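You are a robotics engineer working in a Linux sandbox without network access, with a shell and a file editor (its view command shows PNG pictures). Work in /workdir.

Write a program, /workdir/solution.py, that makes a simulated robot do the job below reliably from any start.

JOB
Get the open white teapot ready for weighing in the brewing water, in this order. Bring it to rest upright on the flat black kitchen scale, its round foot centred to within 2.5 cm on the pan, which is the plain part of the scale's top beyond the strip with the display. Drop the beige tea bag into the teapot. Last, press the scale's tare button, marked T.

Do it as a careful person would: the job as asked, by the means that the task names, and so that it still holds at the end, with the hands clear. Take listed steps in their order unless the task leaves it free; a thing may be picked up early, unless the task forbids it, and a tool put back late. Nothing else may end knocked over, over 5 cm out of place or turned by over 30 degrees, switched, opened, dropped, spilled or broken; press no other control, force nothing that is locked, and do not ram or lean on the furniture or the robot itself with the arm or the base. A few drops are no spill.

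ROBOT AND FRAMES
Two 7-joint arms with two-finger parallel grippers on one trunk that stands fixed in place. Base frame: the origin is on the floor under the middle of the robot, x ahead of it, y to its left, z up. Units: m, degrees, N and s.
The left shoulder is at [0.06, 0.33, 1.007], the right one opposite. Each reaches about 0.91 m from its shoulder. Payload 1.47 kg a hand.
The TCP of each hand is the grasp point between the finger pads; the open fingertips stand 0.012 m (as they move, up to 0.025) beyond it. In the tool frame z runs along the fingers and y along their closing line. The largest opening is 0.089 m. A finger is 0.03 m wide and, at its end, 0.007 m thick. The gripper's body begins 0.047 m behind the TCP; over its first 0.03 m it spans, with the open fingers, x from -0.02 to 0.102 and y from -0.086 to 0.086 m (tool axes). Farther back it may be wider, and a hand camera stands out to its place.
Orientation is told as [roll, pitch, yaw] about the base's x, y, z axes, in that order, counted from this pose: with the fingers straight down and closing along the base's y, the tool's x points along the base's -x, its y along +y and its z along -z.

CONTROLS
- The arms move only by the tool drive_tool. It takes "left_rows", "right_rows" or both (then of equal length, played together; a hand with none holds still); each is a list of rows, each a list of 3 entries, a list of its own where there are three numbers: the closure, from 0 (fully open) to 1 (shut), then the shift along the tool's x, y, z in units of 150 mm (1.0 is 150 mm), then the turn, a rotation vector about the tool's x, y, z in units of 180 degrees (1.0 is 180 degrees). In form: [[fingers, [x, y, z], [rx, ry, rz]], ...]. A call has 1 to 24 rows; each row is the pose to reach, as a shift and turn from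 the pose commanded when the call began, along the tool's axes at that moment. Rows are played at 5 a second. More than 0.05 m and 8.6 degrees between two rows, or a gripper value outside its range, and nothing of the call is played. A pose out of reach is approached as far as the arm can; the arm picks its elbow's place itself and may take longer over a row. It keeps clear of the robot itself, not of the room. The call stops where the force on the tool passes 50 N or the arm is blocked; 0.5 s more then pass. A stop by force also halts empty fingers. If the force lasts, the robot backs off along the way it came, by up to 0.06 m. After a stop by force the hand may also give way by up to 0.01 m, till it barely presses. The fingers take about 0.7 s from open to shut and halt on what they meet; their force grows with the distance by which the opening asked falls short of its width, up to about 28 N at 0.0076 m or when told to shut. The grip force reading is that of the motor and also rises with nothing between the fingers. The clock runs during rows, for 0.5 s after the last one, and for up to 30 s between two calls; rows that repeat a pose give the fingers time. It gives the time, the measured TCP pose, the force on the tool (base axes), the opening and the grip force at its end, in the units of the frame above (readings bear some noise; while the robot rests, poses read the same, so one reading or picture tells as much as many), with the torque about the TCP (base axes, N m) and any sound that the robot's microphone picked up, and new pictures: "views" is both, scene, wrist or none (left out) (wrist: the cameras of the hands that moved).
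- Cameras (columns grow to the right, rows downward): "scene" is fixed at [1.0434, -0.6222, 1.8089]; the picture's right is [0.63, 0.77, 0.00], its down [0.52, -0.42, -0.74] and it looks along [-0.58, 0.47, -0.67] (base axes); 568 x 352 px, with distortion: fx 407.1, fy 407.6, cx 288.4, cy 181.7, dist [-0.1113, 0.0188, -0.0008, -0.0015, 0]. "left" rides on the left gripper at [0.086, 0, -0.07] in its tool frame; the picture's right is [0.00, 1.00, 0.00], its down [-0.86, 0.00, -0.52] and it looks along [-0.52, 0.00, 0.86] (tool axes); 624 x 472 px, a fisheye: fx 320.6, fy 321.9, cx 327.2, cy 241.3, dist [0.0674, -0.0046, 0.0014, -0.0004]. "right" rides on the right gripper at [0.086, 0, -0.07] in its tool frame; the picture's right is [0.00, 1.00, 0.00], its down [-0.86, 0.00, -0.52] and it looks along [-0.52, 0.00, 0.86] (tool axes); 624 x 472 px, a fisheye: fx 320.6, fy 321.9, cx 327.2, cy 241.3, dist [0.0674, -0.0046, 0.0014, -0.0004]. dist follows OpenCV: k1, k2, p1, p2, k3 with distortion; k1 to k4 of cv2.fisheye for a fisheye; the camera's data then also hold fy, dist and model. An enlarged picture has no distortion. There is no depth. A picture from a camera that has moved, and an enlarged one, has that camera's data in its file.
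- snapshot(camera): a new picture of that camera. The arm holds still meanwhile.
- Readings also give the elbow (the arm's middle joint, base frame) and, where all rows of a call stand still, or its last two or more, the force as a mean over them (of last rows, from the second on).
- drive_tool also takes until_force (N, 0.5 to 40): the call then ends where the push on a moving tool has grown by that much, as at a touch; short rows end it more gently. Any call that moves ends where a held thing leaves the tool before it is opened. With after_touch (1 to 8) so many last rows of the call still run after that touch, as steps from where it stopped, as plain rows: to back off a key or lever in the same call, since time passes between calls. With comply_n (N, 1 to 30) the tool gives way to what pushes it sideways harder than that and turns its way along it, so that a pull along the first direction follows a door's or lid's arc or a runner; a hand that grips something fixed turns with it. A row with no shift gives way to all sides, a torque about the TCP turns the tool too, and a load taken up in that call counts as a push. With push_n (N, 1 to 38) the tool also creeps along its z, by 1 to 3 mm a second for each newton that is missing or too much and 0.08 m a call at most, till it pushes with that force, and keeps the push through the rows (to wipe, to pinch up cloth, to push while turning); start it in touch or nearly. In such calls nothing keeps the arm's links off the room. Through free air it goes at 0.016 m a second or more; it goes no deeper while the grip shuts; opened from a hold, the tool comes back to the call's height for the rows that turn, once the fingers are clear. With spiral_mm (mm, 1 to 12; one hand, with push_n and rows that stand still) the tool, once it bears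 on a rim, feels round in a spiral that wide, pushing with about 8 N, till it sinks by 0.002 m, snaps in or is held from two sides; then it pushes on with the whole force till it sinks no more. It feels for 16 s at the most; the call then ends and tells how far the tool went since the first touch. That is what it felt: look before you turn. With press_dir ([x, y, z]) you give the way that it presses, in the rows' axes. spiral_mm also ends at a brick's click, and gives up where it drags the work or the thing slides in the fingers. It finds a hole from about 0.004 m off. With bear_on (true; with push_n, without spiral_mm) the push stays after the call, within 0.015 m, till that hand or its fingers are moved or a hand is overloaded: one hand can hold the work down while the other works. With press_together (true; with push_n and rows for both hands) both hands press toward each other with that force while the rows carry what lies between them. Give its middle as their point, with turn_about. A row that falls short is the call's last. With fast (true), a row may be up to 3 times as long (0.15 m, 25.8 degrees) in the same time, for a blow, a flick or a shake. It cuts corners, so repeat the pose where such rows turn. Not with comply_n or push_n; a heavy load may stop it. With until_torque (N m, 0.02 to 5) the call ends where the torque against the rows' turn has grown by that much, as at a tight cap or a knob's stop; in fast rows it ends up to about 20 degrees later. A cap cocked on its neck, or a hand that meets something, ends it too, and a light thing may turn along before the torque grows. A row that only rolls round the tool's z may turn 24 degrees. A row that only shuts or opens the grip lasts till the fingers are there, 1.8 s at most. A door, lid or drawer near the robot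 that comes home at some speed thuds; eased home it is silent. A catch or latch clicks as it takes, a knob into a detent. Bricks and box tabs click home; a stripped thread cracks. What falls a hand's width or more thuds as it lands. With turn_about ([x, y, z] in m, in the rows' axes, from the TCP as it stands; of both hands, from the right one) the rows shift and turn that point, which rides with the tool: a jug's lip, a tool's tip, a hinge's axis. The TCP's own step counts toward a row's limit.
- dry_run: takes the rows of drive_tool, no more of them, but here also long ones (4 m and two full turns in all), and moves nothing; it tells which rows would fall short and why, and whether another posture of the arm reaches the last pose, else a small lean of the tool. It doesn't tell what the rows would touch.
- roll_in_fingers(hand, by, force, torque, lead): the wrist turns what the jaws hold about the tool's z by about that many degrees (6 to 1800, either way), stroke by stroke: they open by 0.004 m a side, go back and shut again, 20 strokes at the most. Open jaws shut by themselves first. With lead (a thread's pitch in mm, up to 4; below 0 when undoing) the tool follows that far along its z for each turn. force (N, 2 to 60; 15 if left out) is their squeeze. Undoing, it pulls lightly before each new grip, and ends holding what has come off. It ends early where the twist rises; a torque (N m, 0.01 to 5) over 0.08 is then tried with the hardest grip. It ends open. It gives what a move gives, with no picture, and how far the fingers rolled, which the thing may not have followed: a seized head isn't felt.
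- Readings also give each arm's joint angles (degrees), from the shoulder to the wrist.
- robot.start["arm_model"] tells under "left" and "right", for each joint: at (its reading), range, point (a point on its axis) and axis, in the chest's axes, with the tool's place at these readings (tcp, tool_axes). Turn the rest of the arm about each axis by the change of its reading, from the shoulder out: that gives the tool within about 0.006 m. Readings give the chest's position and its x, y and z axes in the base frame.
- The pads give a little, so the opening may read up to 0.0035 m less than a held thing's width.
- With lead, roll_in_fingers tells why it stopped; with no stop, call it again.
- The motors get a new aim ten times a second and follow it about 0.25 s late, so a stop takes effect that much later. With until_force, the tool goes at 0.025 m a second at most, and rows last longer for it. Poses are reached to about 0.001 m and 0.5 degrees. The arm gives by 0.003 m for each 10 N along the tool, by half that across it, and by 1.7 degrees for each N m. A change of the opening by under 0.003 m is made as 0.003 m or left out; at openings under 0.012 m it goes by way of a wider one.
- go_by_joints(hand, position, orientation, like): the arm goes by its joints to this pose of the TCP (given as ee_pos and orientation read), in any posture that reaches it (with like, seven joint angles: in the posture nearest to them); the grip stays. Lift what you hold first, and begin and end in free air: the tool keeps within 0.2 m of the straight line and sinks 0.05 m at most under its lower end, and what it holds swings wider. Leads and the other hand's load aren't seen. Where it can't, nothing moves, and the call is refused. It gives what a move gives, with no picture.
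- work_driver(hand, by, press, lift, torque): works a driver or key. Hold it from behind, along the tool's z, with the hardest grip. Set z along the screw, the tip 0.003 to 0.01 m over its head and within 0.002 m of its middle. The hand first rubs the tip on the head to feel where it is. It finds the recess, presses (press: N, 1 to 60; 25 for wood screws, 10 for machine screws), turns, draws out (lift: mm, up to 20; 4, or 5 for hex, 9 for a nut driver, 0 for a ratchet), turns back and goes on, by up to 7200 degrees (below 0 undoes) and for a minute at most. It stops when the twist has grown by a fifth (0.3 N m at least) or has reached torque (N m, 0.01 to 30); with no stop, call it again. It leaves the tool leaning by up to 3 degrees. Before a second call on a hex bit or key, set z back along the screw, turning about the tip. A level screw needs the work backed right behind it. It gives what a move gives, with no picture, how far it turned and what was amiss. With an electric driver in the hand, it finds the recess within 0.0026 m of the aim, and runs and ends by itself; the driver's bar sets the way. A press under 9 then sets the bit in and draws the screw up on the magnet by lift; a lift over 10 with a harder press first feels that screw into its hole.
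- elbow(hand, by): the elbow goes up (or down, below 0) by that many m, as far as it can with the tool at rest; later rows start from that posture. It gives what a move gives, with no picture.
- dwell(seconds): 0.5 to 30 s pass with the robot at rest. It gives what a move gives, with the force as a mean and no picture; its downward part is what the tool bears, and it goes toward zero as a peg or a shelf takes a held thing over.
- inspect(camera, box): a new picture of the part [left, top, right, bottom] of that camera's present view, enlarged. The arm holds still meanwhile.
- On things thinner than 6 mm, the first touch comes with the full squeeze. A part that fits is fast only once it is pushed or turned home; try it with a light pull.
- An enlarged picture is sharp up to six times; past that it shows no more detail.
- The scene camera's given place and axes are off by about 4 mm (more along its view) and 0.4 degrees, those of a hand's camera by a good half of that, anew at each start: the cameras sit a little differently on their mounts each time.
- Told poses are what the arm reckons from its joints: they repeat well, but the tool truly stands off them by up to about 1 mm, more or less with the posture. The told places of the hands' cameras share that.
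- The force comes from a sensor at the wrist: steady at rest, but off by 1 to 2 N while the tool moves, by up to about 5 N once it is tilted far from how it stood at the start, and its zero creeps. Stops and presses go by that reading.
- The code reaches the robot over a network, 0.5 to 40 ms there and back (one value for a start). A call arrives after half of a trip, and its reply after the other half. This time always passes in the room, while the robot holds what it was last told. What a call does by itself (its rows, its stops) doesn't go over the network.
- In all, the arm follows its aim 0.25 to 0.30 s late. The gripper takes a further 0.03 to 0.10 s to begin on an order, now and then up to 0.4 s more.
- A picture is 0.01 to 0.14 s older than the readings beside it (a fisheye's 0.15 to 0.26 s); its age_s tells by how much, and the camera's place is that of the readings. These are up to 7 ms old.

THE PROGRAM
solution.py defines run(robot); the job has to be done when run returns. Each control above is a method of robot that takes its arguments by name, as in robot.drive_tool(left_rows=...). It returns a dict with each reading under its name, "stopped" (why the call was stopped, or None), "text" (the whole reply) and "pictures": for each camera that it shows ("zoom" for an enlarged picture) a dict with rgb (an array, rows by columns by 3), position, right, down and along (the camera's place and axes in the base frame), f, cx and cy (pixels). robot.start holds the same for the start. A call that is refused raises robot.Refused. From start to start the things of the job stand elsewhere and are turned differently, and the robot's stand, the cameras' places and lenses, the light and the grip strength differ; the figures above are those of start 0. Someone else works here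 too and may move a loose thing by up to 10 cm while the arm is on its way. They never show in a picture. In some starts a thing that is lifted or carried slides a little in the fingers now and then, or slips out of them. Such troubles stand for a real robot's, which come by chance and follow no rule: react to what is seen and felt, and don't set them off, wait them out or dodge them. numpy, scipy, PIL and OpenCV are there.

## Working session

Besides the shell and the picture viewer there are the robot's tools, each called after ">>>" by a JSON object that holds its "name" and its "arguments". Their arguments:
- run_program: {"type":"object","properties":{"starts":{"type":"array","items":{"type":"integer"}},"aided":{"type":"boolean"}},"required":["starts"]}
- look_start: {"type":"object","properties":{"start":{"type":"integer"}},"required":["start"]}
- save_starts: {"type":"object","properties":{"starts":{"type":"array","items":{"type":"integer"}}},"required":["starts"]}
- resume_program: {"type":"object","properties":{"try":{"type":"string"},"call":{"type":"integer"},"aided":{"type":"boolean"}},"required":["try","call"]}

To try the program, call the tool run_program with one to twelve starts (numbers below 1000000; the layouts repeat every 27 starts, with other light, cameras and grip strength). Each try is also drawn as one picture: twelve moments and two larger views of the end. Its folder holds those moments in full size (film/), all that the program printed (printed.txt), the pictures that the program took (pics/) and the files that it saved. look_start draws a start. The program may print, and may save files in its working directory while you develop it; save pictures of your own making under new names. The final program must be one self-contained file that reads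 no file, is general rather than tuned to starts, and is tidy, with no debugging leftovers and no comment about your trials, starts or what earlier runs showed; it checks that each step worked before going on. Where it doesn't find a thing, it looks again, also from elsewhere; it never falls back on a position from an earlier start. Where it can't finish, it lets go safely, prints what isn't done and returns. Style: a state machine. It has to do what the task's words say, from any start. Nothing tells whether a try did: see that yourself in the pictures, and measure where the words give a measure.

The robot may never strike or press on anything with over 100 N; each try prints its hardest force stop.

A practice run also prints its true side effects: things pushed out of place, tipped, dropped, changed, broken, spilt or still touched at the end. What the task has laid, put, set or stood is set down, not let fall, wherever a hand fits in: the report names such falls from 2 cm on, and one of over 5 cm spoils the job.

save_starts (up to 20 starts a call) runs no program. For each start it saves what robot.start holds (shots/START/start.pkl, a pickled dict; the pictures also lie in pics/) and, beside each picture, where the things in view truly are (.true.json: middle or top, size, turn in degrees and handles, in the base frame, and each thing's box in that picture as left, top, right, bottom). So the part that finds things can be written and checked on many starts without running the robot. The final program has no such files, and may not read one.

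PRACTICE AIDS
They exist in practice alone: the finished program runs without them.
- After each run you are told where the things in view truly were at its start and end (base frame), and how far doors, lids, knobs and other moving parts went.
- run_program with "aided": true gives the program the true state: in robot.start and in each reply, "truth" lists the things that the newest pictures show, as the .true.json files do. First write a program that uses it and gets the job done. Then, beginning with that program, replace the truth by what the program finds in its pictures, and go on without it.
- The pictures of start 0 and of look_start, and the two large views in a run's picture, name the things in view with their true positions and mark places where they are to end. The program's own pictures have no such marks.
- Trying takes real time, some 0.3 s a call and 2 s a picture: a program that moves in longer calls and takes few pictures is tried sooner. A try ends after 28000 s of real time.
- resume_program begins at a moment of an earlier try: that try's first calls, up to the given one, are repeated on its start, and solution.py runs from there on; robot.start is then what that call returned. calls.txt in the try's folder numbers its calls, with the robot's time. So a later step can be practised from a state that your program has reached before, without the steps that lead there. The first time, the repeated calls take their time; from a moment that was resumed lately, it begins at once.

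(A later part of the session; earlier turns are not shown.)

>>> {"name": "run_program", "arguments": {"starts": [777777,2703,2722,2707,2704,2700,2701,2702,2705,2706,2708,2709]}}

```text
start 777777: the program ran to its end; ended at 126 s after 89 calls; force stops 0; side effects: none; picture: runs/028_start777777/film.png
truly, at the start (base frame, m): teapot middle [0.67, -0.058, 0.969], turned -180.0 degrees; kitchen scale pan top [0.728, 0.179, 0.928], turned -92.0 degrees; tea bag middle [0.65, 0.37, 0.915]; kitchen scale tare button middle [0.622, 0.128, 0.929], slid to -0.0 (shut 0.0, open 0.002)
truly, at the end (base frame, m): teapot middle [0.733, 0.178, 0.987], turned 179.0 degrees; kitchen scale pan top [0.728, 0.179, 0.928], turned -92.0 degrees; tea bag middle [0.719, 0.182, 0.941]; teapot top [0.729, 0.178, 0.936], turned 179.0 degrees; kitchen scale tare button middle [0.622, 0.128, 0.929], slid to -0.0 (shut 0.0, open 0.002); large cup button middle [0.738, 0.394, 1.09], slid to -0.0 (shut 0.0, open 0.002); small cup button middle [0.738, 0.42, 1.09], slid to -0.0 (shut 0.0, open 0.002); kitchen scale middle [0.71, 0.18, 0.919], turned -92.0 degrees; coffee machine lid middle [0.792, 0.45, 1.145], turned to -0.0 degrees (shut 0.0, open 100.0); power button middle [0.738, 0.502, 1.09], slid to -0.0 (shut 0.0, open 0.002); dishwasher program dial middle [0.591, 0.244, 0.777], turned to 0.0 degrees (shut 0.0, open 240.0)
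truly, parts that move: kitchen scale tare button slides from 0 (shut) to 2 (open) mm: -0 at the start, -0 to 0.6 on the way, -0 at the end; large cup button slides from 0 (shut) to 2 (open) mm: -0 at the start, -0 to -0 on the way, -0 at the end; small cup button slides from 0 (shut) to 2 (open) mm: -0 at the start, -0 to -0 on the way, -0 at the end; coffee machine lid turns from 0 (shut) to 100 (open) degrees: -0 at the start, -0 to -0 on the way, -0 at the end; dishwasher program dial turns from 0 (shut) to 240 (open) degrees: 0 at the start, 0 to 0 on the way, 0 at the end; power button slides from 0 (shut) to 2 (open) mm: -0 at the start, -0 to -0 on the way, -0 at the end; microwave power dial turns from 0 (shut) to 180 (open) degrees: 180 at the start, 180 to 180 on the way, 180 at the end; microwave timer dial turns from 0 (shut) to 300 (open) degrees: 0 at the start, 0 to 0 on the way, 0 at the end
Done: teapot centred on the scale; tea bag in the teapot; tare pressed

start 2703: the program ran to its end; ended at 168 s after 114 calls; force stops 0; side effects: none; picture: runs/028_start2703/film.png
truly, at the start (base frame, m): teapot middle [0.72, -0.161, 0.969], turned -180.0 degrees; kitchen scale pan top [0.778, 0.13, 0.928], turned -92.0 degrees; tea bag middle [0.7, 0.32, 0.915]; kitchen scale tare button middle [0.672, 0.078, 0.929], slid to -0.0 (shut 0.0, open 0.002)
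truly, at the end (base frame, m): teapot middle [0.782, 0.129, 0.987], turned 179.0 degrees; kitchen scale pan top [0.778, 0.13, 0.928], turned -92.0 degrees; tea bag middle [0.77, 0.132, 0.941]; teapot top [0.778, 0.129, 0.936], turned 179.0 degrees; kitchen scale tare button middle [0.672, 0.078, 0.929], slid to -0.0 (shut 0.0, open 0.002); large cup button middle [0.788, 0.344, 1.09], slid to -0.0 (shut 0.0, open 0.002); small cup button middle [0.788, 0.37, 1.09], slid to -0.0 (shut 0.0, open 0.002); power button middle [0.788, 0.452, 1.09], slid to -0.0 (shut 0.0, open 0.002); coffee machine lid middle [0.842, 0.4, 1.145], turned to -0.0 degrees (shut 0.0, open 100.0); kitchen scale middle [0.76, 0.13, 0.919], turned -92.0 degrees; dishwasher program dial middle [0.641, 0.194, 0.777], turned to 0.0 degrees (shut 0.0, open 240.0)
truly, parts that move: kitchen scale tare button slides from 0 (shut) to 2 (open) mm: -0 at the start, -0 to 0.8 on the way, -0 at the end; large cup button slides from 0 (shut) to 2 (open) mm: -0 at the start, -0 to -0 on the way, -0 at the end; small cup button slides from 0 (shut) to 2 (open) mm: -0 at the start, -0 to -0 on the way, -0 at the end; power button slides from 0 (shut) to 2 (open) mm: -0 at the start, -0 to -0 on the way, -0 at the end; coffee machine lid turns from 0 (shut) to 100 (open) degrees: -0 at the start, -0 to -0 on the way, -0 at the end; dishwasher program dial turns from 0 (shut) to 240 (open) degrees: 0 at the start, 0 to 0 on the way, 0 at the end; microwave power dial turns from 0 (shut) to 180 (open) degrees: 180 at the start, 180 to 180 on the way, 180 at the end; microwave timer dial turns from 0 (shut) to 300 (open) degrees: 0 at the start, 0 to 0 on the way, 0 at the end
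Done: teapot centred on the scale; tea bag in the teapot; tare pressed

start 2722: the program ran to its end; ended at 164 s after 114 calls; force stops 0; side effects: none; picture: runs/028_start2722/film.png
truly, at the start (base frame, m): teapot middle [0.725, -0.212, 0.969], turned -180.0 degrees; kitchen scale pan top [0.778, 0.129, 0.928], turned -92.0 degrees; tea bag middle [0.7, 0.32, 0.915]; kitchen scale tare button middle [0.672, 0.078, 0.929], slid to -0.0 (shut 0.0, open 0.002)
truly, at the end (base frame, m): teapot middle [0.782, 0.128, 0.987], turned 176.0 degrees; kitchen scale pan top [0.778, 0.129, 0.928], turned -92.0 degrees; tea bag middle [0.773, 0.131, 0.941]; teapot top [0.778, 0.128, 0.936], turned 176.0 degrees; kitchen scale tare button middle [0.672, 0.078, 0.929], slid to -0.0 (shut 0.0, open 0.002); large cup button middle [0.788, 0.344, 1.09], slid to -0.0 (shut 0.0, open 0.002); small cup button middle [0.788, 0.37, 1.09], slid to -0.0 (shut 0.0, open 0.002); power button middle [0.788, 0.452, 1.09], slid to -0.0 (shut 0.0, open 0.002); coffee machine lid middle [0.842, 0.4, 1.145], turned to -0.0 degrees (shut 0.0, open 100.0); kitchen scale middle [0.76, 0.13, 0.919], turned -92.0 degrees; dishwasher program dial middle [0.641, 0.194, 0.777], turned to 0.0 degrees (shut 0.0, open 240.0)
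truly, parts that move: kitchen scale tare button slides from 0 (shut) to 2 (open) mm: -0 at the start, -0 to 0.8 on the way, -0 at the end; large cup button slides from 0 (shut) to 2 (open) mm: -0 at the start, -0 to -0 on the way, -0 at the end; coffee machine lid turns from 0 (shut) to 100 (open) degrees: -0 at the start, -0 to -0 on the way, -0 at the end; dishwasher program dial turns from 0 (shut) to 240 (open) degrees: 0 at the start, 0 to 0 on the way, 0 at the end; small cup button slides from 0 (shut) to 2 (open) mm: -0 at the start, -0 to -0 on the way, -0 at the end; power button slides from 0 (shut) to 2 (open) mm: -0 at the start, -0 to -0 on the way, -0 at the end; microwave power dial turns from 0 (shut) to 180 (open) degrees: 180 at the start, 180 to 180 on the way, 180 at the end; microwave timer dial turns from 0 (shut) to 300 (open) degrees: 0 at the start, 0 to 0 on the way, 0 at the end
Done: teapot centred on the scale; tea bag in the teapot; tare pressed

start 2707: the program ran to its end; ended at 167 s after 114 calls; force stops 0; side effects: none; picture: runs/028_start2707/film.png
truly, at the start (base frame, m): teapot middle [0.669, -0.175, 0.969], turned -180.0 degrees; kitchen scale pan top [0.728, 0.179, 0.928], turned -92.0 degrees; tea bag middle [0.65, 0.37, 0.915]; teapot top [0.665, -0.175, 0.918], turned -180.0 degrees; kitchen scale tare button middle [0.622, 0.128, 0.929], slid to -0.0 (shut 0.0, open 0.002)
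truly, at the end (base frame, m): teapot middle [0.732, 0.182, 0.987], turned 180.0 degrees; kitchen scale pan top [0.728, 0.179, 0.928], turned -92.0 degrees; tea bag middle [0.72, 0.186, 0.941]; teapot top [0.728, 0.182, 0.936], turned 180.0 degrees; kitchen scale tare button middle [0.622, 0.128, 0.929], slid to -0.0 (shut 0.0, open 0.002); large cup button middle [0.738, 0.394, 1.09], slid to -0.0 (shut 0.0, open 0.002); small cup button middle [0.738, 0.42, 1.09], slid to -0.0 (shut 0.0, open 0.002); kitchen scale middle [0.71, 0.18, 0.919], turned -92.0 degrees; coffee machine lid middle [0.792, 0.45, 1.145], turned to -0.0 degrees (shut 0.0, open 100.0); power button middle [0.738, 0.502, 1.09], slid to -0.0 (shut 0.0, open 0.002); dishwasher program dial middle [0.591, 0.244, 0.777], turned to 0.0 degrees (shut 0.0, open 240.0)
truly, parts that move: kitchen scale tare button slides from 0 (shut) to 2 (open) mm: -0 at the start, -0 to 0.8 on the way, -0 at the end; large cup button slides from 0 (shut) to 2 (open) mm: -0 at the start, -0 to -0 on the way, -0 at the end; small cup button slides from 0 (shut) to 2 (open) mm: -0 at the start, -0 to -0 on the way, -0 at the end; coffee machine lid turns from 0 (shut) to 100 (open) degrees: -0 at the start, -0 to -0 on the way, -0 at the end; power button slides from 0 (shut) to 2 (open) mm: -0 at the start, -0 to -0 on the way, -0 at the end; dishwasher program dial turns from 0 (shut) to 240 (open) degrees: 0 at the start, 0 to 0 on the way, 0 at the end; microwave power dial turns from 0 (shut) to 180 (open) degrees: 180 at the start, 180 to 180 on the way, 180 at the end; microwave timer dial turns from 0 (shut) to 300 (open) degrees: 0 at the start, 0 to 0 on the way, 0 at the end
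Done: teapot centred on the scale; tea bag in the teapot; tare pressed

start 2704: the program ran to its end; ended at 169 s after 118 calls; force stops 0; side effects: none; picture: runs/028_start2704/film.png
truly, at the start (base frame, m): teapot middle [0.668, -0.191, 0.969], turned -180.0 degrees; kitchen scale pan top [0.728, 0.129, 0.928], turned -92.0 degrees; tea bag middle [0.65, 0.32, 0.915]; teapot top [0.664, -0.191, 0.918], turned -180.0 degrees; kitchen scale tare button middle [0.622, 0.078, 0.929], slid to -0.0 (shut 0.0, open 0.002)
truly, at the end (base frame, m): teapot middle [0.738, 0.126, 0.987], turned -180.0 degrees; kitchen scale pan top [0.728, 0.129, 0.928], turned -92.0 degrees; tea bag middle [0.725, 0.129, 0.941]; teapot top [0.735, 0.126, 0.936], turned -180.0 degrees; kitchen scale tare button middle [0.622, 0.078, 0.929], slid to -0.0 (shut 0.0, open 0.002); large cup button middle [0.738, 0.344, 1.09], slid to -0.0 (shut 0.0, open 0.002); small cup button middle [0.738, 0.37, 1.09], slid to -0.0 (shut 0.0, open 0.002); power button middle [0.738, 0.452, 1.09], slid to -0.0 (shut 0.0, open 0.002); coffee machine lid middle [0.792, 0.4, 1.145], turned to -0.0 degrees (shut 0.0, open 100.0); kitchen scale middle [0.71, 0.13, 0.919], turned -92.0 degrees; drip tray middle [0.804, 0.4, 0.936], turned -90.0 degrees; dishwasher program dial middle [0.591, 0.194, 0.777], turned to 0.0 degrees (shut 0.0, open 240.0)
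truly, parts that move: kitchen scale tare button slides from 0 (shut) to 2 (open) mm: -0 at the start, -0 to 1.5 on the way, -0 at the end; large cup button slides from 0 (shut) to 2 (open) mm: -0 at the start, -0 to -0 on the way, -0 at the end; small cup button slides from 0 (shut) to 2 (open) mm: -0 at the start, -0 to -0 on the way, -0 at the end; power button slides from 0 (shut) to 2 (open) mm: -0 at the start, -0 to -0 on the way, -0 at the end; coffee machine lid turns from 0 (shut) to 100 (open) degrees: -0 at the start, -0 to -0 on the way, -0 at the end; dishwasher program dial turns from 0 (shut) to 240 (open) degrees: 0 at the start, 0 to 0 on the way, 0 at the end; microwave power dial turns from 0 (shut) to 180 (open) degrees: 180 at the start, 180 to 180 on the way, 180 at the end; microwave timer dial turns from 0 (shut) to 300 (open) degrees: 0 at the start, 0 to 0 on the way, 0 at the end
Trouble in carry_pot: the right arm stopped short: stopped in row 7 (right hand): the held thing left the tool; the commanded pose is now the measured one
Done: teapot centred on the scale; tea bag in the teapot; tare pressed

start 2700: the program ran to its end; ended at 136 s after 89 calls; force stops 0; side effects: none; picture: runs/028_start2700/film.png
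truly, at the start (base frame, m): teapot middle [0.719, -0.074, 0.969], turned -180.0 degrees; kitchen scale pan top [0.778, 0.129, 0.928], turned -92.0 degrees; tea bag middle [0.7, 0.32, 0.915]; kitchen scale tare button middle [0.672, 0.078, 0.929], slid to -0.0 (shut 0.0, open 0.002)
truly, at the end (base frame, m): teapot middle [0.784, 0.13, 0.987], turned -180.0 degrees; kitchen scale pan top [0.778, 0.129, 0.928], turned -92.0 degrees; tea bag middle [0.773, 0.13, 0.941]; teapot top [0.78, 0.13, 0.936], turned -180.0 degrees; kitchen scale tare button middle [0.672, 0.078, 0.929], slid to -0.0 (shut 0.0, open 0.002); large cup button middle [0.788, 0.344, 1.09], slid to -0.0 (shut 0.0, open 0.002); small cup button middle [0.788, 0.37, 1.09], slid to -0.0 (shut 0.0, open 0.002); power button middle [0.788, 0.452, 1.09], slid to -0.0 (shut 0.0, open 0.002); coffee machine lid middle [0.842, 0.4, 1.145], turned to -0.0 degrees (shut 0.0, open 100.0); kitchen scale middle [0.76, 0.13, 0.919], turned -92.0 degrees; dishwasher program dial middle [0.641, 0.194, 0.777], turned to 0.0 degrees (shut 0.0, open 240.0)
truly, parts that move: kitchen scale tare button slides from 0 (shut) to 2 (open) mm: -0 at the start, -0 to 1.4 on the way, -0 at the end; large cup button slides from 0 (shut) to 2 (open) mm: -0 at the start, -0 to -0 on the way, -0 at the end; small cup button slides from 0 (shut) to 2 (open) mm: -0 at the start, -0 to -0 on the way, -0 at the end; power button slides from 0 (shut) to 2 (open) mm: -0 at the start, -0 to -0 on the way, -0 at the end; coffee machine lid turns from 0 (shut) to 100 (open) degrees: -0 at the start, -0 to -0 on the way, -0 at the end; dishwasher program dial turns from 0 (shut) to 240 (open) degrees: 0 at the start, 0 to 0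 on the way, 0 at the end; microwave power dial turns from 0 (shut) to 180 (open) degrees: 180 at the start, 180 to 180 on the way, 180 at the end; microwave timer dial turns from 0 (shut) to 300 (open) degrees: 0 at the start, 0 to 0 on the way, 0 at the end
Done: teapot centred on the scale; tea bag in the teapot; tare pressed

start 2701: the program ran to its end; ended at 128 s after 89 calls; force stops 0; side effects: none; picture: runs/028_start2701/film.png
truly, at the start (base frame, m): teapot middle [0.622, -0.117, 0.969], turned -180.0 degrees; kitchen scale pan top [0.678, 0.129, 0.928], turned -92.0 degrees; tea bag middle [0.6, 0.32, 0.915]; kitchen scale tare button middle [0.572, 0.078, 0.929], slid to -0.0 (shut 0.0, open 0.002); large cup button middle [0.688, 0.344, 1.09], slid to -0.0 (shut 0.0, open 0.002); small cup button middle [0.688, 0.37, 1.09], slid to -0.0 (shut 0.0, open 0.002)
truly, at the end (base frame, m): teapot middle [0.679, 0.132, 0.987], turned 179.0 degrees; kitchen scale pan top [0.678, 0.129, 0.928], turned -92.0 degrees; tea bag middle [0.668, 0.133, 0.941]; teapot top [0.676, 0.132, 0.936], turned 179.0 degrees; kitchen scale tare button middle [0.572, 0.078, 0.929], slid to -0.0 (shut 0.0, open 0.002); large cup button middle [0.688, 0.344, 1.09], slid to -0.0 (shut 0.0, open 0.002); small cup button middle [0.688, 0.37, 1.09], slid to -0.0 (shut 0.0, open 0.002); coffee machine lid middle [0.742, 0.4, 1.145], turned to -0.0 degrees (shut 0.0, open 100.0); power button middle [0.688, 0.452, 1.09], slid to -0.0 (shut 0.0, open 0.002); kitchen scale middle [0.66, 0.13, 0.919], turned -92.0 degrees; drip tray middle [0.754, 0.4, 0.936], turned -90.0 degrees; pod coffee machine middle [0.862, 0.4, 1.029], turned -90.0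 degrees
truly, parts that move: kitchen scale tare button slides from 0 (shut) to 2 (open) mm: -0 at the start, -0 to 1.7 on the way, -0 at the end; large cup button slides from 0 (shut) to 2 (open) mm: -0 at the start, -0 to -0 on the way, -0 at the end; small cup button slides from 0 (shut) to 2 (open) mm: -0 at the start, -0 to -0 on the way, -0 at the end; coffee machine lid turns from 0 (shut) to 100 (open) degrees: -0 at the start, -0 to -0 on the way, -0 at the end; power button slides from 0 (shut) to 2 (open) mm: -0 at the start, -0 to -0 on the way, -0 at the end; dishwasher program dial turns from 0 (shut) to 240 (open) degrees: 0 at the start, 0 to 0 on the way, 0 at the end; microwave power dial turns from 0 (shut) to 180 (open) degrees: 180 at the start, 180 to 180 on the way, 180 at the end; microwave timer dial turns from 0 (shut) to 300 (open) degrees: 0 at the start, 0 to 0 on the way, 0 at the end
Done: teapot centred on the scale; tea bag in the teapot; tare pressed

start 2702: the program ran to its end; ended at 132 s after 89 calls; force stops 0; side effects: none; picture: runs/028_start2702/film.png
truly, at the start (base frame, m): teapot middle [0.667, -0.07, 0.969], turned -180.0 degrees; kitchen scale pan top [0.728, 0.179, 0.928], turned -92.0 degrees; tea bag middle [0.65, 0.37, 0.915]; kitchen scale tare button middle [0.622, 0.128, 0.929], slid to -0.0 (shut 0.0, open 0.002)
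truly, at the end (base frame, m): teapot middle [0.732, 0.18, 0.987], turned -180.0 degrees; kitchen scale pan top [0.728, 0.179, 0.928], turned -92.0 degrees; tea bag middle [0.721, 0.179, 0.941]; teapot top [0.728, 0.18, 0.936], turned -180.0 degrees; kitchen scale tare button middle [0.622, 0.128, 0.929], slid to -0.0 (shut 0.0, open 0.002); large cup button middle [0.738, 0.394, 1.09], slid to -0.0 (shut 0.0, open 0.002); small cup button middle [0.738, 0.42, 1.09], slid to -0.0 (shut 0.0, open 0.002); kitchen scale middle [0.71, 0.18, 0.919], turned -92.0 degrees; coffee machine lid middle [0.792, 0.45, 1.145], turned to -0.0 degrees (shut 0.0, open 100.0); power button middle [0.738, 0.502, 1.09], slid to -0.0 (shut 0.0, open 0.002); dishwasher program dial middle [0.591, 0.244, 0.777], turned to 0.0 degrees (shut 0.0, open 240.0)
truly, parts that move: kitchen scale tare button slides from 0 (shut) to 2 (open) mm: -0 at the start, -0 to 1.5 on the way, -0 at the end; large cup button slides from 0 (shut) to 2 (open) mm: -0 at the start, -0 to -0 on the way, -0 at the end; small cup button slides from 0 (shut) to 2 (open) mm: -0 at the start, -0 to -0 on the way, -0 at the end; coffee machine lid turns from 0 (shut) to 100 (open) degrees: -0 at the start, -0 to -0 on the way, -0 at the end; power button slides from 0 (shut) to 2 (open) mm: -0 at the start, -0 to -0 on the way, -0 at the end; dishwasher program dial turns from 0 (shut) to 240 (open) degrees: 0 at the start, 0 to 0 on the way, 0 at the end; microwave power dial turns from 0 (shut) to 180 (open) degrees: 180 at the start, 180 to 180 on the way, 180 at the end; microwave timer dial turns from 0 (shut) to 300 (open) degrees: 0 at the start, 0 to 0 on the way, 0 at the end
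Done: teapot centred on the scale; tea bag in the teapot; tare pressed

start 2705: the program ran to its end; ended at 127 s after 89 calls; force stops 0; side effects: none; picture: runs/028_start2705/film.png
truly, at the start (base frame, m): teapot middle [0.674, -0.016, 0.969], turned -180.0 degrees; kitchen scale pan top [0.728, 0.179, 0.928], turned -92.0 degrees; tea bag middle [0.65, 0.37, 0.915]; teapot top [0.67, -0.016, 0.918], turned -180.0 degrees; kitchen scale tare button middle [0.622, 0.128, 0.929], slid to -0.0 (shut 0.0, open 0.002)
truly, at the end (base frame, m): teapot middle [0.733, 0.179, 0.987], turned -180.0 degrees; kitchen scale pan top [0.728, 0.179, 0.928], turned -92.0 degrees; tea bag middle [0.72, 0.18, 0.941]; teapot top [0.729, 0.179, 0.936], turned -180.0 degrees; kitchen scale tare button middle [0.622, 0.128, 0.929], slid to -0.0 (shut 0.0, open 0.002); large cup button middle [0.738, 0.394, 1.09], slid to -0.0 (shut 0.0, open 0.002); small cup button middle [0.738, 0.42, 1.09], slid to -0.0 (shut 0.0, open 0.002); kitchen scale middle [0.71, 0.18, 0.919], turned -92.0 degrees; coffee machine lid middle [0.792, 0.45, 1.145], turned to -0.0 degrees (shut 0.0, open 100.0); power button middle [0.738, 0.502, 1.09], slid to -0.0 (shut 0.0, open 0.002); dishwasher program dial middle [0.591, 0.244, 0.777], turned to 0.0 degrees (shut 0.0, open 240.0)
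truly, parts that move: kitchen scale tare button slides from 0 (shut) to 2 (open) mm: -0 at the start, -0 to 1.4 on the way, -0 at the end; large cup button slides from 0 (shut) to 2 (open) mm: -0 at the start, -0 to -0 on the way, -0 at the end; small cup button slides from 0 (shut) to 2 (open) mm: -0 at the start, -0 to -0 on the way, -0 at the end; coffee machine lid turns from 0 (shut) to 100 (open) degrees: -0 at the start, -0 to -0 on the way, -0 at the end; power button slides from 0 (shut) to 2 (open) mm: -0 at the start, -0 to -0 on the way, -0 at the end; dishwasher program dial turns from 0 (shut) to 240 (open) degrees: 0 at the start, 0 to 0 on the way, 0 at the end; microwave power dial turns from 0 (shut) to 180 (open) degrees: 180 at the start, 180 to 180 on the way, 180 at the end; microwave timer dial turns from 0 (shut) to 300 (open) degrees: 0 at the start, 0 to 0 on the way, 0 at the end
Done: teapot centred on the scale; tea bag in the teapot; tare pressed

start 2706: the program ran to its end; ended at 122 s after 89 calls; force stops 0; side effects: none; picture: runs/028_start2706/film.png
truly, at the start (base frame, m): teapot middle [0.62, -0.045, 0.969], turned -180.0 degrees; kitchen scale pan top [0.678, 0.179, 0.928], turned -92.0 degrees; tea bag middle [0.6, 0.37, 0.915]; kitchen scale tare button middle [0.572, 0.128, 0.929], slid to -0.0 (shut 0.0, open 0.002)
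truly, at the end (base frame, m): teapot middle [0.682, 0.178, 0.987], turned 179.0 degrees; kitchen scale pan top [0.678, 0.179, 0.928], turned -92.0 degrees; tea bag middle [0.673, 0.178, 0.941]; teapot top [0.678, 0.178, 0.936], turned 179.0 degrees; kitchen scale tare button middle [0.572, 0.128, 0.929], slid to -0.0 (shut 0.0, open 0.002); large cup button middle [0.688, 0.394, 1.09], slid to -0.0 (shut 0.0, open 0.002); small cup button middle [0.688, 0.42, 1.09], slid to -0.0 (shut 0.0, open 0.002); coffee machine lid middle [0.742, 0.45, 1.145], turned to -0.0 degrees (shut 0.0, open 100.0); kitchen scale middle [0.66, 0.18, 0.919], turned -92.0 degrees; power button middle [0.688, 0.502, 1.09], slid to -0.0 (shut 0.0, open 0.002); drip tray middle [0.754, 0.45, 0.936], turned -90.0 degrees; pod coffee machine middle [0.862, 0.45, 1.029], turned -90.0 degrees
truly, parts that move: kitchen scale tare button slides from 0 (shut) to 2 (open) mm: -0 at the start, -0 to 1.5 on the way, -0 at the end; large cup button slides from 0 (shut) to 2 (open) mm: -0 at the start, -0 to -0 on the way, -0 at the end; small cup button slides from 0 (shut) to 2 (open) mm: -0 at the start, -0 to -0 on the way, -0 at the end; coffee machine lid turns from 0 (shut) to 100 (open) degrees: -0 at the start, -0 to -0 on the way, -0 at the end; power button slides from 0 (shut) to 2 (open) mm: -0 at the start, -0 to -0 on the way, -0 at the end; dishwasher program dial turns from 0 (shut) to 240 (open) degrees: 0 at the start, 0 to 0 on the way, 0 at the end; microwave power dial turns from 0 (shut) to 180 (open) degrees: 180 at the start, 180 to 180 on the way, 180 at the end; microwave timer dial turns from 0 (shut) to 300 (open) degrees: 0 at the start, 0 to 0 on the way, 0 at the end
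Done: teapot centred on the scale; tea bag in the teapot; tare pressed

start 2708: the program ran to its end; ended at 128 s after 89 calls; force stops 0; side effects: none; picture: runs/028_start2708/film.png
truly, at the start (base frame, m): teapot middle [0.673, -0.05, 0.969], turned -180.0 degrees; kitchen scale pan top [0.728, 0.129, 0.928], turned -92.0 degrees; tea bag middle [0.65, 0.32, 0.915]; kitchen scale tare button middle [0.622, 0.078, 0.929], slid to -0.0 (shut 0.0, open 0.002)
truly, at the end (base frame, m): teapot middle [0.734, 0.13, 0.987], turned 179.0 degrees; kitchen scale pan top [0.728, 0.129, 0.928], turned -92.0 degrees; tea bag middle [0.722, 0.132, 0.941]; teapot top [0.731, 0.13, 0.936], turned 179.0 degrees; kitchen scale tare button middle [0.622, 0.078, 0.929], slid to -0.0 (shut 0.0, open 0.002); large cup button middle [0.738, 0.344, 1.09], slid to -0.0 (shut 0.0, open 0.002); small cup button middle [0.738, 0.37, 1.09], slid to -0.0 (shut 0.0, open 0.002); power button middle [0.738, 0.452, 1.09], slid to -0.0 (shut 0.0, open 0.002); coffee machine lid middle [0.792, 0.4, 1.145], turned to -0.0 degrees (shut 0.0, open 100.0); kitchen scale middle [0.71, 0.13, 0.919], turned -92.0 degrees; drip tray middle [0.804, 0.4, 0.936], turned -90.0 degrees; dishwasher program dial middle [0.591, 0.194, 0.777], turned to 0.0 degrees (shut 0.0, open 240.0)
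truly, parts that move: kitchen scale tare button slides from 0 (shut) to 2 (open) mm: -0 at the start, -0 to 1.5 on the way, -0 at the end; large cup button slides from 0 (shut) to 2 (open) mm: -0 at the start, -0 to -0 on the way, -0 at the end; small cup button slides from 0 (shut) to 2 (open) mm: -0 at the start, -0 to -0 on the way, -0 at the end; power button slides from 0 (shut) to 2 (open) mm: -0 at the start, -0 to -0 on the way, -0 at the end; coffee machine lid turns from 0 (shut) to 100 (open) degrees: -0 at the start, -0 to -0 on the way, -0 at the end; dishwasher program dial turns from 0 (shut) to 240 (open) degrees: 0 at the start, 0 to 0 on the way, 0 at the end; microwave power dial turns from 0 (shut) to 180 (open) degrees: 180 at the start, 180 to 180 on the way, 180 at the end; microwave timer dial turns from 0 (shut) to 300 (open) degrees: 0 at the start, 0 to 0 on the way, 0 at the end
Done: teapot centred on the scale; tea bag in the teapot; tare pressed

start 2709: the program ran to its end; ended at 124 s after 89 calls; force stops 0; side effects: none; picture: runs/028_start2709/film.png
truly, at the start (base frame, m): teapot middle [0.625, -0.055, 0.969], turned -180.0 degrees; kitchen scale pan top [0.678, 0.129, 0.928], turned -92.0 degrees; tea bag middle [0.6, 0.32, 0.915]; kitchen scale tare button middle [0.572, 0.078, 0.929], slid to -0.0 (shut 0.0, open 0.002); large cup button middle [0.688, 0.344, 1.09], slid to -0.0 (shut 0.0, open 0.002); small cup button middle [0.688, 0.37, 1.09], slid to -0.0 (shut 0.0, open 0.002)
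truly, at the end (base frame, m): teapot middle [0.684, 0.13, 0.987], turned 179.0 degrees; kitchen scale pan top [0.678, 0.129, 0.928], turned -92.0 degrees; tea bag middle [0.674, 0.133, 0.941]; teapot top [0.68, 0.13, 0.936], turned 179.0 degrees; kitchen scale tare button middle [0.572, 0.078, 0.929], slid to -0.0 (shut 0.0, open 0.002); large cup button middle [0.688, 0.344, 1.09], slid to -0.0 (shut 0.0, open 0.002); small cup button middle [0.688, 0.37, 1.09], slid to -0.0 (shut 0.0, open 0.002); coffee machine lid middle [0.742, 0.4, 1.145], turned to -0.0 degrees (shut 0.0, open 100.0); power button middle [0.688, 0.452, 1.09], slid to -0.0 (shut 0.0, open 0.002); kitchen scale middle [0.66, 0.13, 0.919], turned -92.0 degrees; drip tray middle [0.754, 0.4, 0.936], turned -90.0 degrees; pod coffee machine middle [0.862, 0.4, 1.029], turned -90.0 degrees
truly, parts that move: kitchen scale tare button slides from 0 (shut) to 2 (open) mm: -0 at the start, -0 to 1.1 on the way, -0 at the end; large cup button slides from 0 (shut) to 2 (open) mm: -0 at the start, -0 to -0 on the way, -0 at the end; small cup button slides from 0 (shut) to 2 (open) mm: -0 at the start, -0 to -0 on the way, -0 at the end; coffee machine lid turns from 0 (shut) to 100 (open) degrees: -0 at the start, -0 to -0 on the way, -0 at the end; power button slides from 0 (shut) to 2 (open) mm: -0 at the start, -0 to -0 on the way, -0 at the end; dishwasher program dial turns from 0 (shut) to 240 (open) degrees: 0 at the start, 0 to 0 on the way, 0 at the end; microwave power dial turns from 0 (shut) to 180 (open) degrees: 180 at the start, 180 to 180 on the way, 180 at the end; microwave timer dial turns from 0 (shut) to 300 (open) degrees: 0 at the start, 0 to 0 on the way, 0 at the end
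Done: teapot centred on the scale; tea bag in the teapot; tare pressed
```

```bash
cd /workdir && ls runs | grep '^028' && ls runs/028_start2704 && ls runs/028_start2704/pics | tail -5 && ls runs/028_start2704/film && cat runs/028_start2704/printed.txt && wc -l solution.py && md5sum solution.py
```

```text
028_start2700
028_start2701
028_start2702
028_start2703
028_start2704
028_start2705
028_start2706
028_start2707
028_start2708
028_start2709
028_start2722
028_start777777
calls.txt
film
film.png
pics
printed.txt
solution.py
123_left.png
129_right.json
129_right.png
138_right.json
138_right.png
00_0s.png
01_15s.png
02_35s.png
03_46s.png
04_59s.png
05_72s.png
06_89s.png
07_102s.png
08_117s.png
09_131s.png
10_157s.png
11_169s.png
Trouble in carry_pot: the right arm stopped short: stopped in row 7 (right hand): the held thing left the tool; the commanded pose is now the measured one
Done: teapot centred on the scale; tea bag in the teapot; tare pressed
1180 solution.py
7194d27fc53981c1e787226a5a4462cc  solution.py
```

View /workdir/runs/028_start2704/film.png

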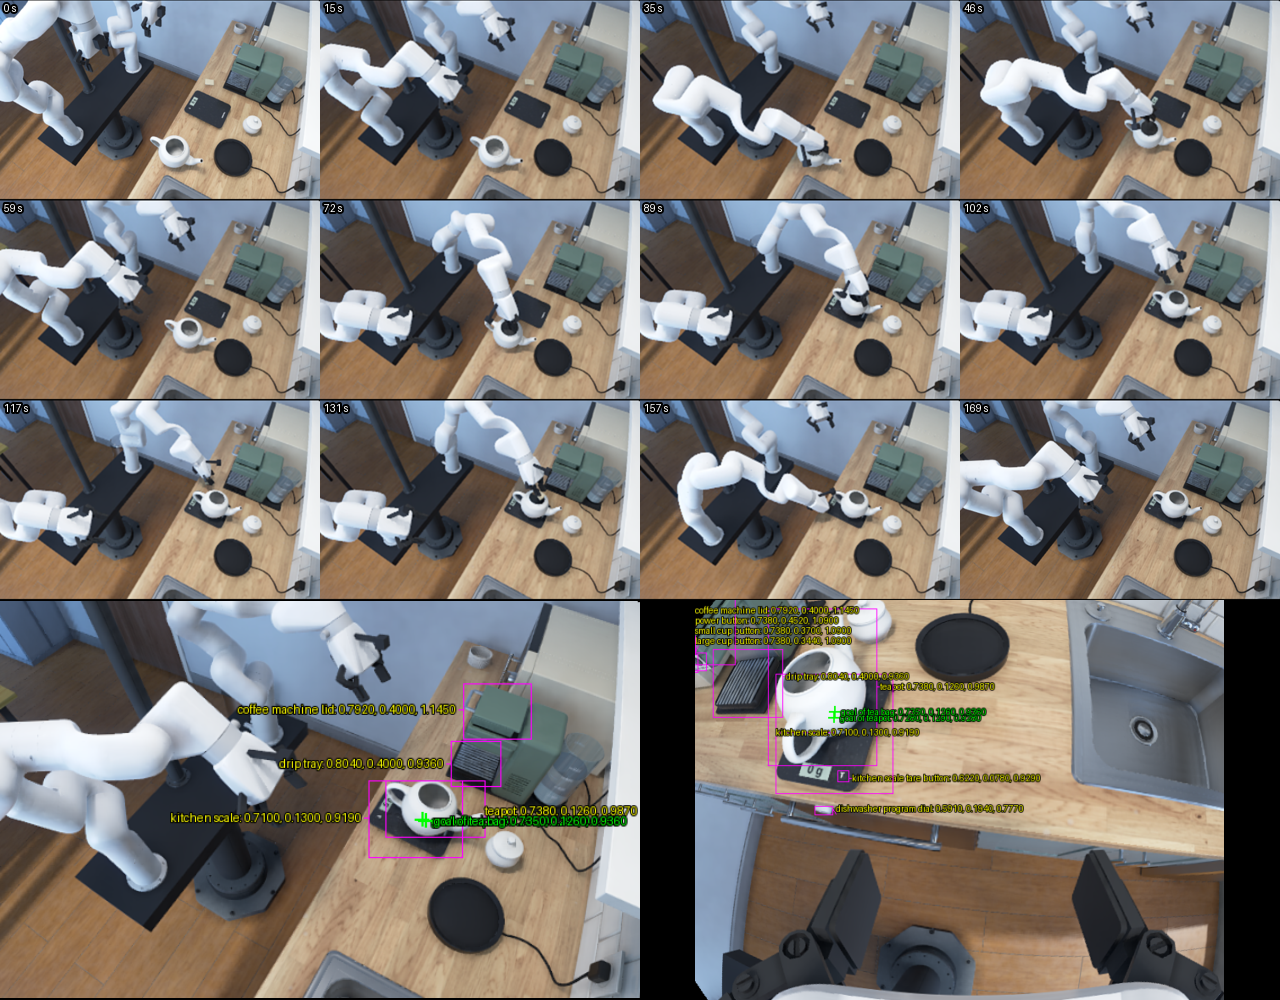

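```bash
cd /workdir && python3 - <<'E'
import glob, os
from PIL import Image, ImageDraw
ds = sorted(glob.glob('runs/028_start*'))
W,H=420,366
M = Image.new('RGB',(W*4,H*3))
for i,d in enumerate(ds):
    p = sorted(glob.glob(d+'/pics/*.png'))[-1]
    im = Image.open(p).convert('RGB').crop((170,60,480,330)).resize((W,H),Image.LANCZOS)
    ImageDraw.Draw(im).text((4,4),os.path.basename(d)+' '+os.path.basename(p),fill=(255,255,0))
    M.paste(im,((i%4)*W,(i//4)*H))
M.save('/tmp/end028.png')
E
for d in runs/028_start*; do echo "$d: $(cmp -s $d/solution.py solution.py && echo same || echo DIFFERENT) | $(tr '\n' '|' < $d/printed.txt)"; done; python3 -m py_compile solution.py && echo compiles; grep -nE "open\(|truth|pickle|imwrite|imread|DEBUG" solution.py
```

```text
runs/028_start2700: same | Done: teapot centred on the scale; tea bag in the teapot; tare pressed|
runs/028_start2701: same | Done: teapot centred on the scale; tea bag in the teapot; tare pressed|
runs/028_start2702: same | Done: teapot centred on the scale; tea bag in the teapot; tare pressed|
runs/028_start2703: same | Done: teapot centred on the scale; tea bag in the teapot; tare pressed|
runs/028_start2704: same | Trouble in carry_pot: the right arm stopped short: stopped in row 7 (right hand): the held thing left the tool; the commanded pose is now the measured one|Done: teapot centred on the scale; tea bag in the teapot; tare pressed|
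runs/028_start2705: same | Done: teapot centred on the scale; tea bag in the teapot; tare pressed|
runs/028_start2706: same | Done: teapot centred on the scale; tea bag in the teapot; tare pressed|
runs/028_start2707: same | Done: teapot centred on the scale; tea bag in the teapot; tare pressed|
runs/028_start2708: same | Done: teapot centred on the scale; tea bag in the teapot; tare pressed|
runs/028_start2709: same | Done: teapot centred on the scale; tea bag in the teapot; tare pressed|
runs/028_start2722: same | Done: teapot centred on the scale; tea bag in the teapot; tare pressed|
runs/028_start777777: same | Done: teapot centred on the scale; tea bag in the teapot; tare pressed|
compiles
```

View /tmp/end028.png

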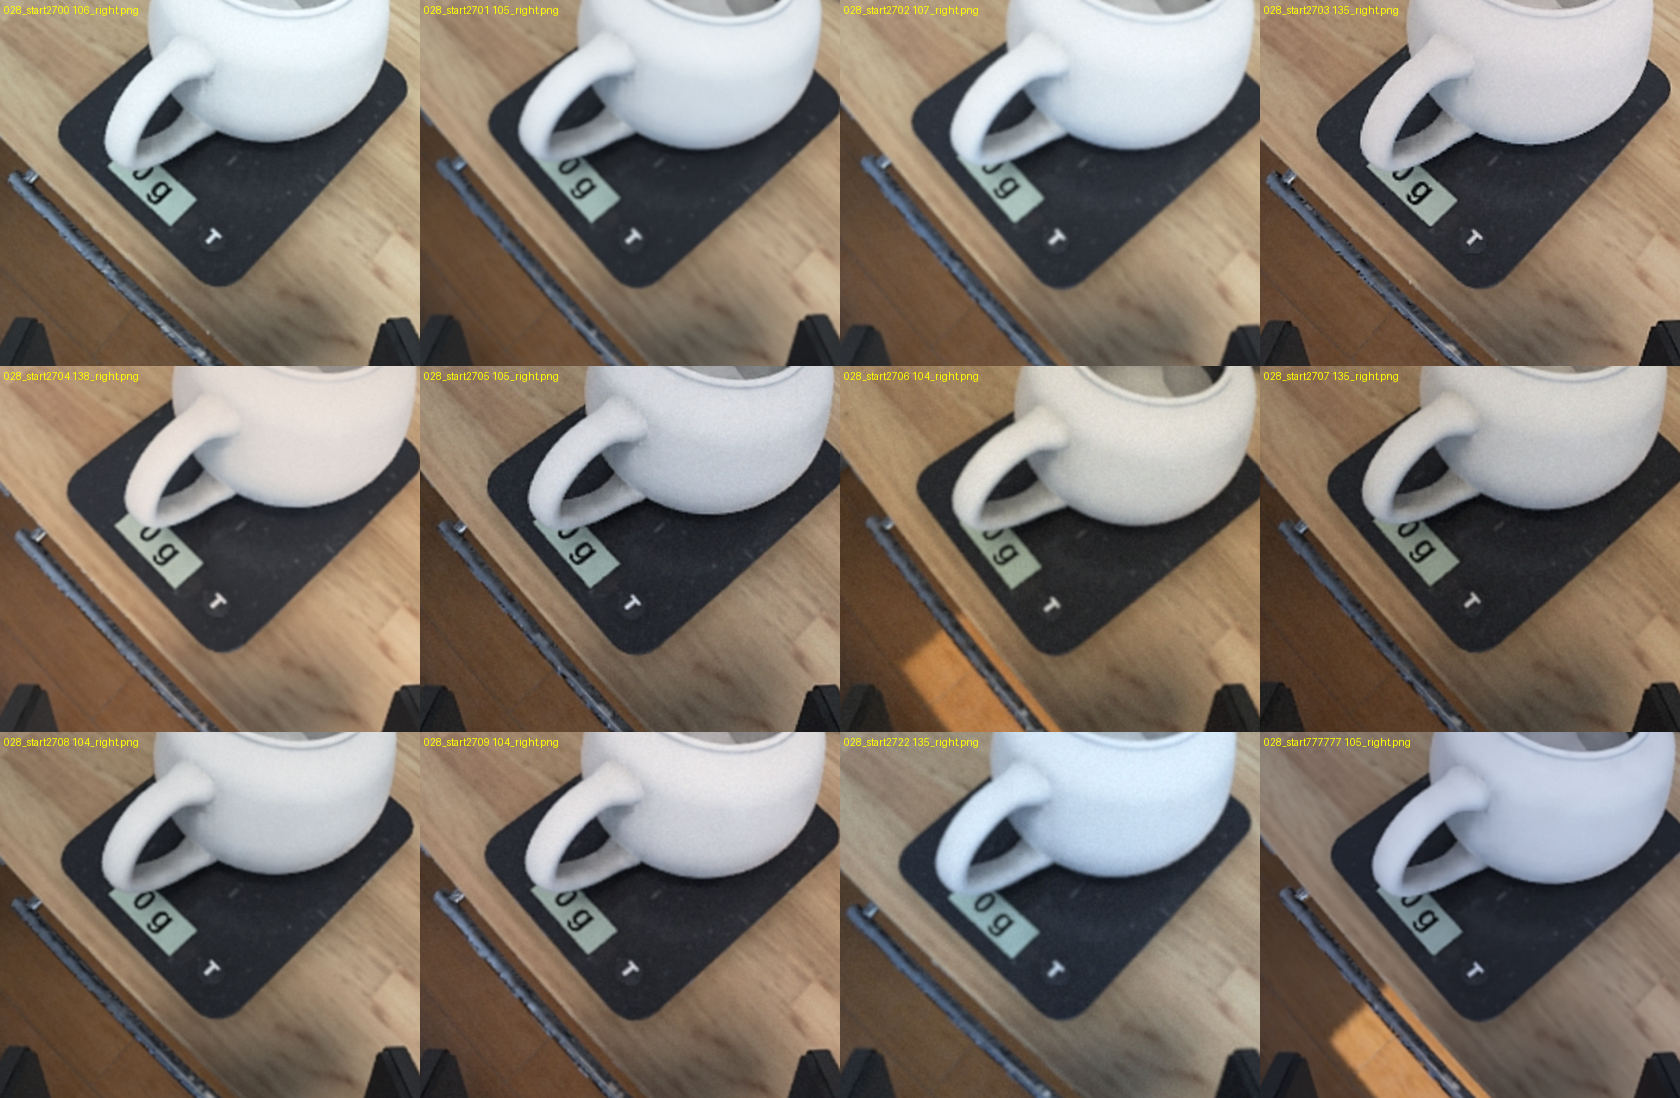

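```bash
cd /workdir && python3 - <<'E'
import glob, os
from PIL import Image, ImageDraw
ds = sorted(glob.glob('runs/028_start*'))
W,H=520,390
M = Image.new('RGB',(W*4,H*3))
for i,d in enumerate(ds):
    f = Image.open(d+'/film.png').convert('RGB')
    im = f.crop((695,600,1095,900)).resize((W,H),Image.LANCZOS)
    ImageDraw.Draw(im).text((4,H-14),os.path.basename(d),fill=(0,255,255))
    M.paste(im,((i%4)*W,(i//4)*H))
M.save('/tmp/end028b.png')
E
ls -d --full-time -tr runs/028_start*/printed.txt | awk '{print $7,$9}'
```

```text
03:06:47.138327632 runs/028_start2708/printed.txt
03:06:47.190327634 runs/028_start2706/printed.txt
03:06:50.366327750 runs/028_start2709/printed.txt
03:06:57.392769497 runs/028_start2705/printed.txt
03:06:59.898328099 runs/028_start777777/printed.txt
03:07:10.466328485 runs/028_start2701/printed.txt
03:07:28.982329162 runs/028_start2700/printed.txt
03:07:40.086329568 runs/028_start2702/printed.txt
03:08:19.866331021 runs/028_start2703/printed.txt
03:08:31.422331444 runs/028_start2707/printed.txt
03:08:38.186331691 runs/028_start2722/printed.txt
03:08:43.330331879 runs/028_start2704/printed.txt
```

View /tmp/end028b.png

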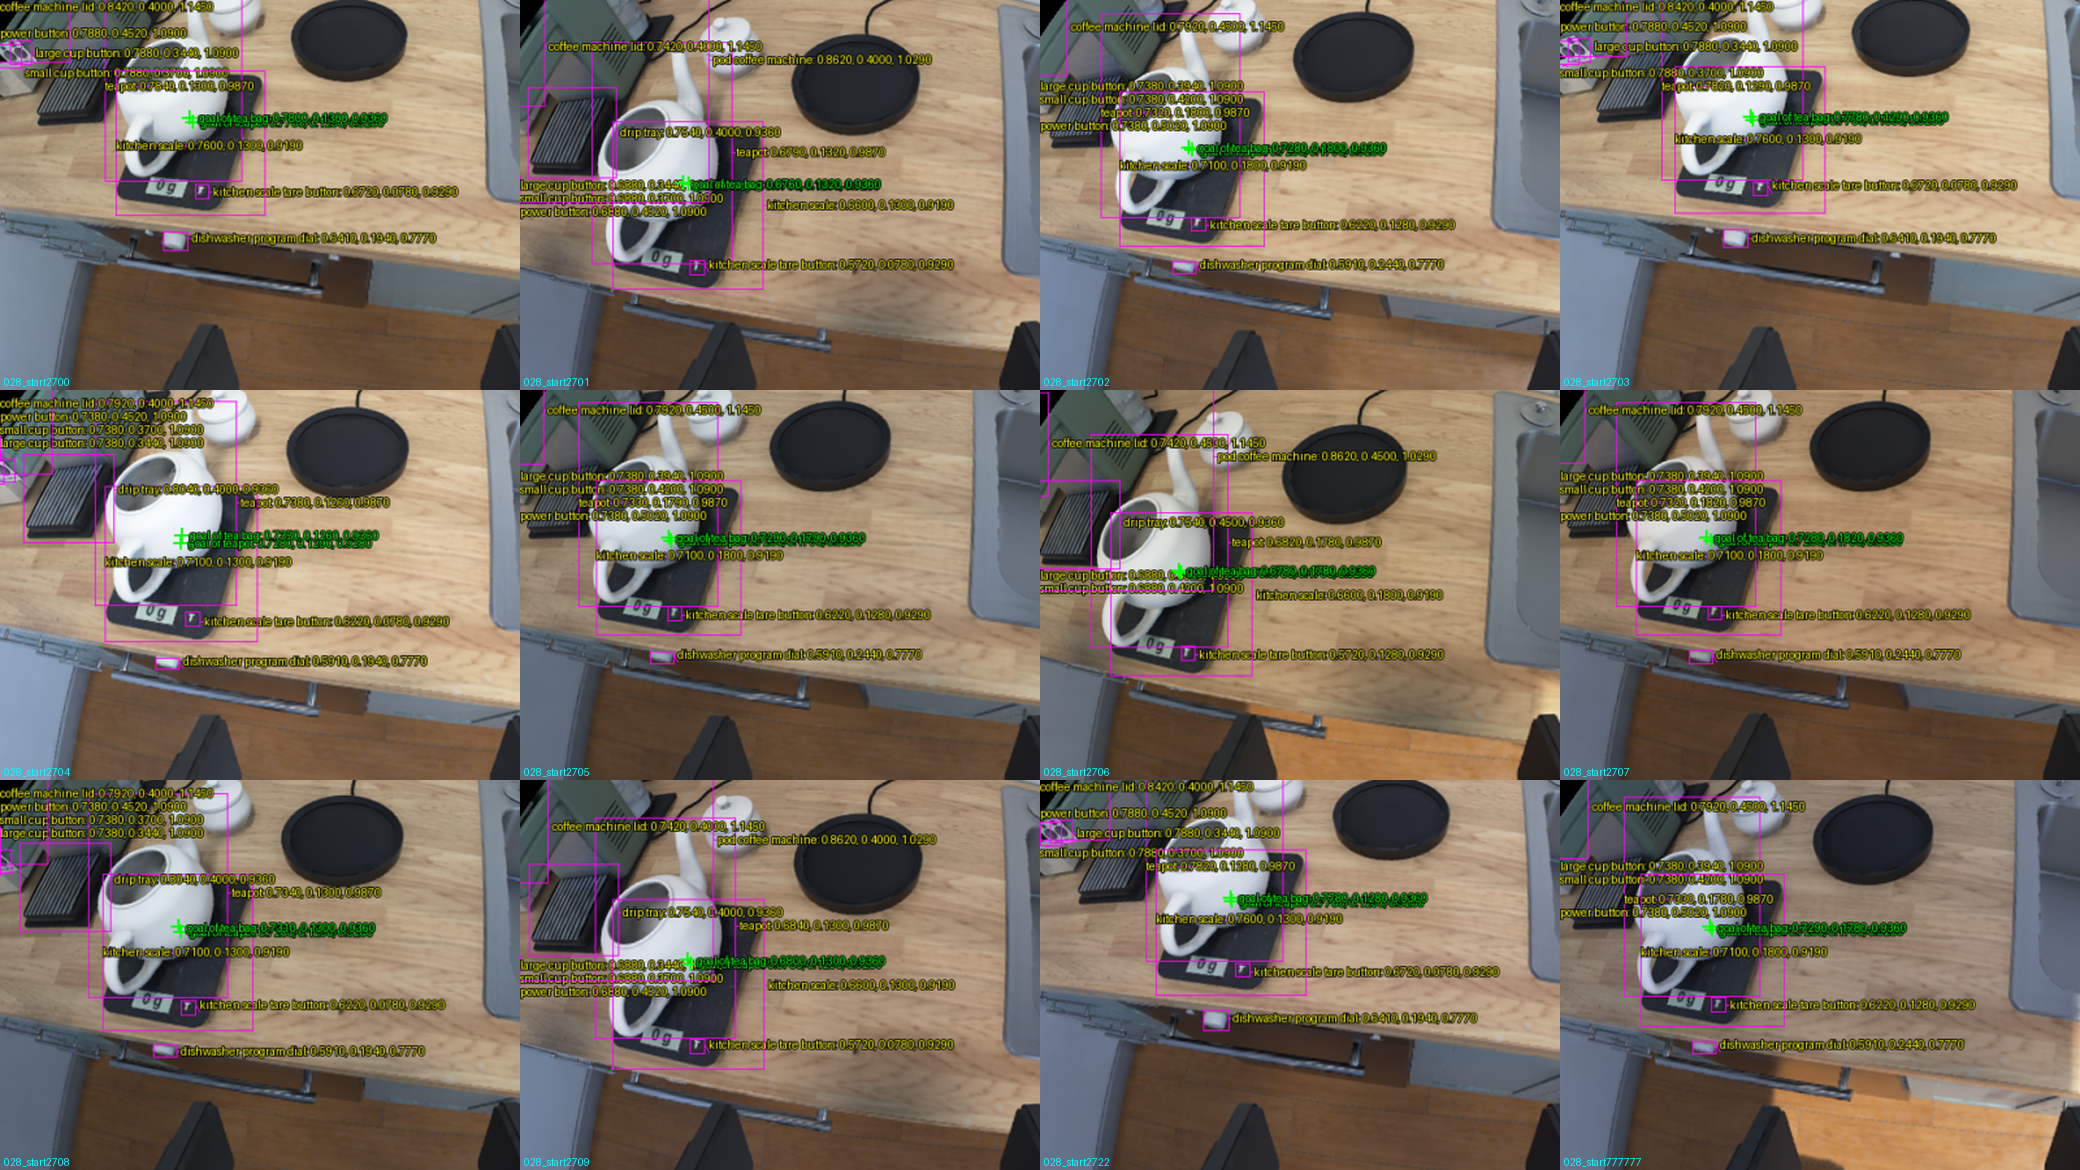

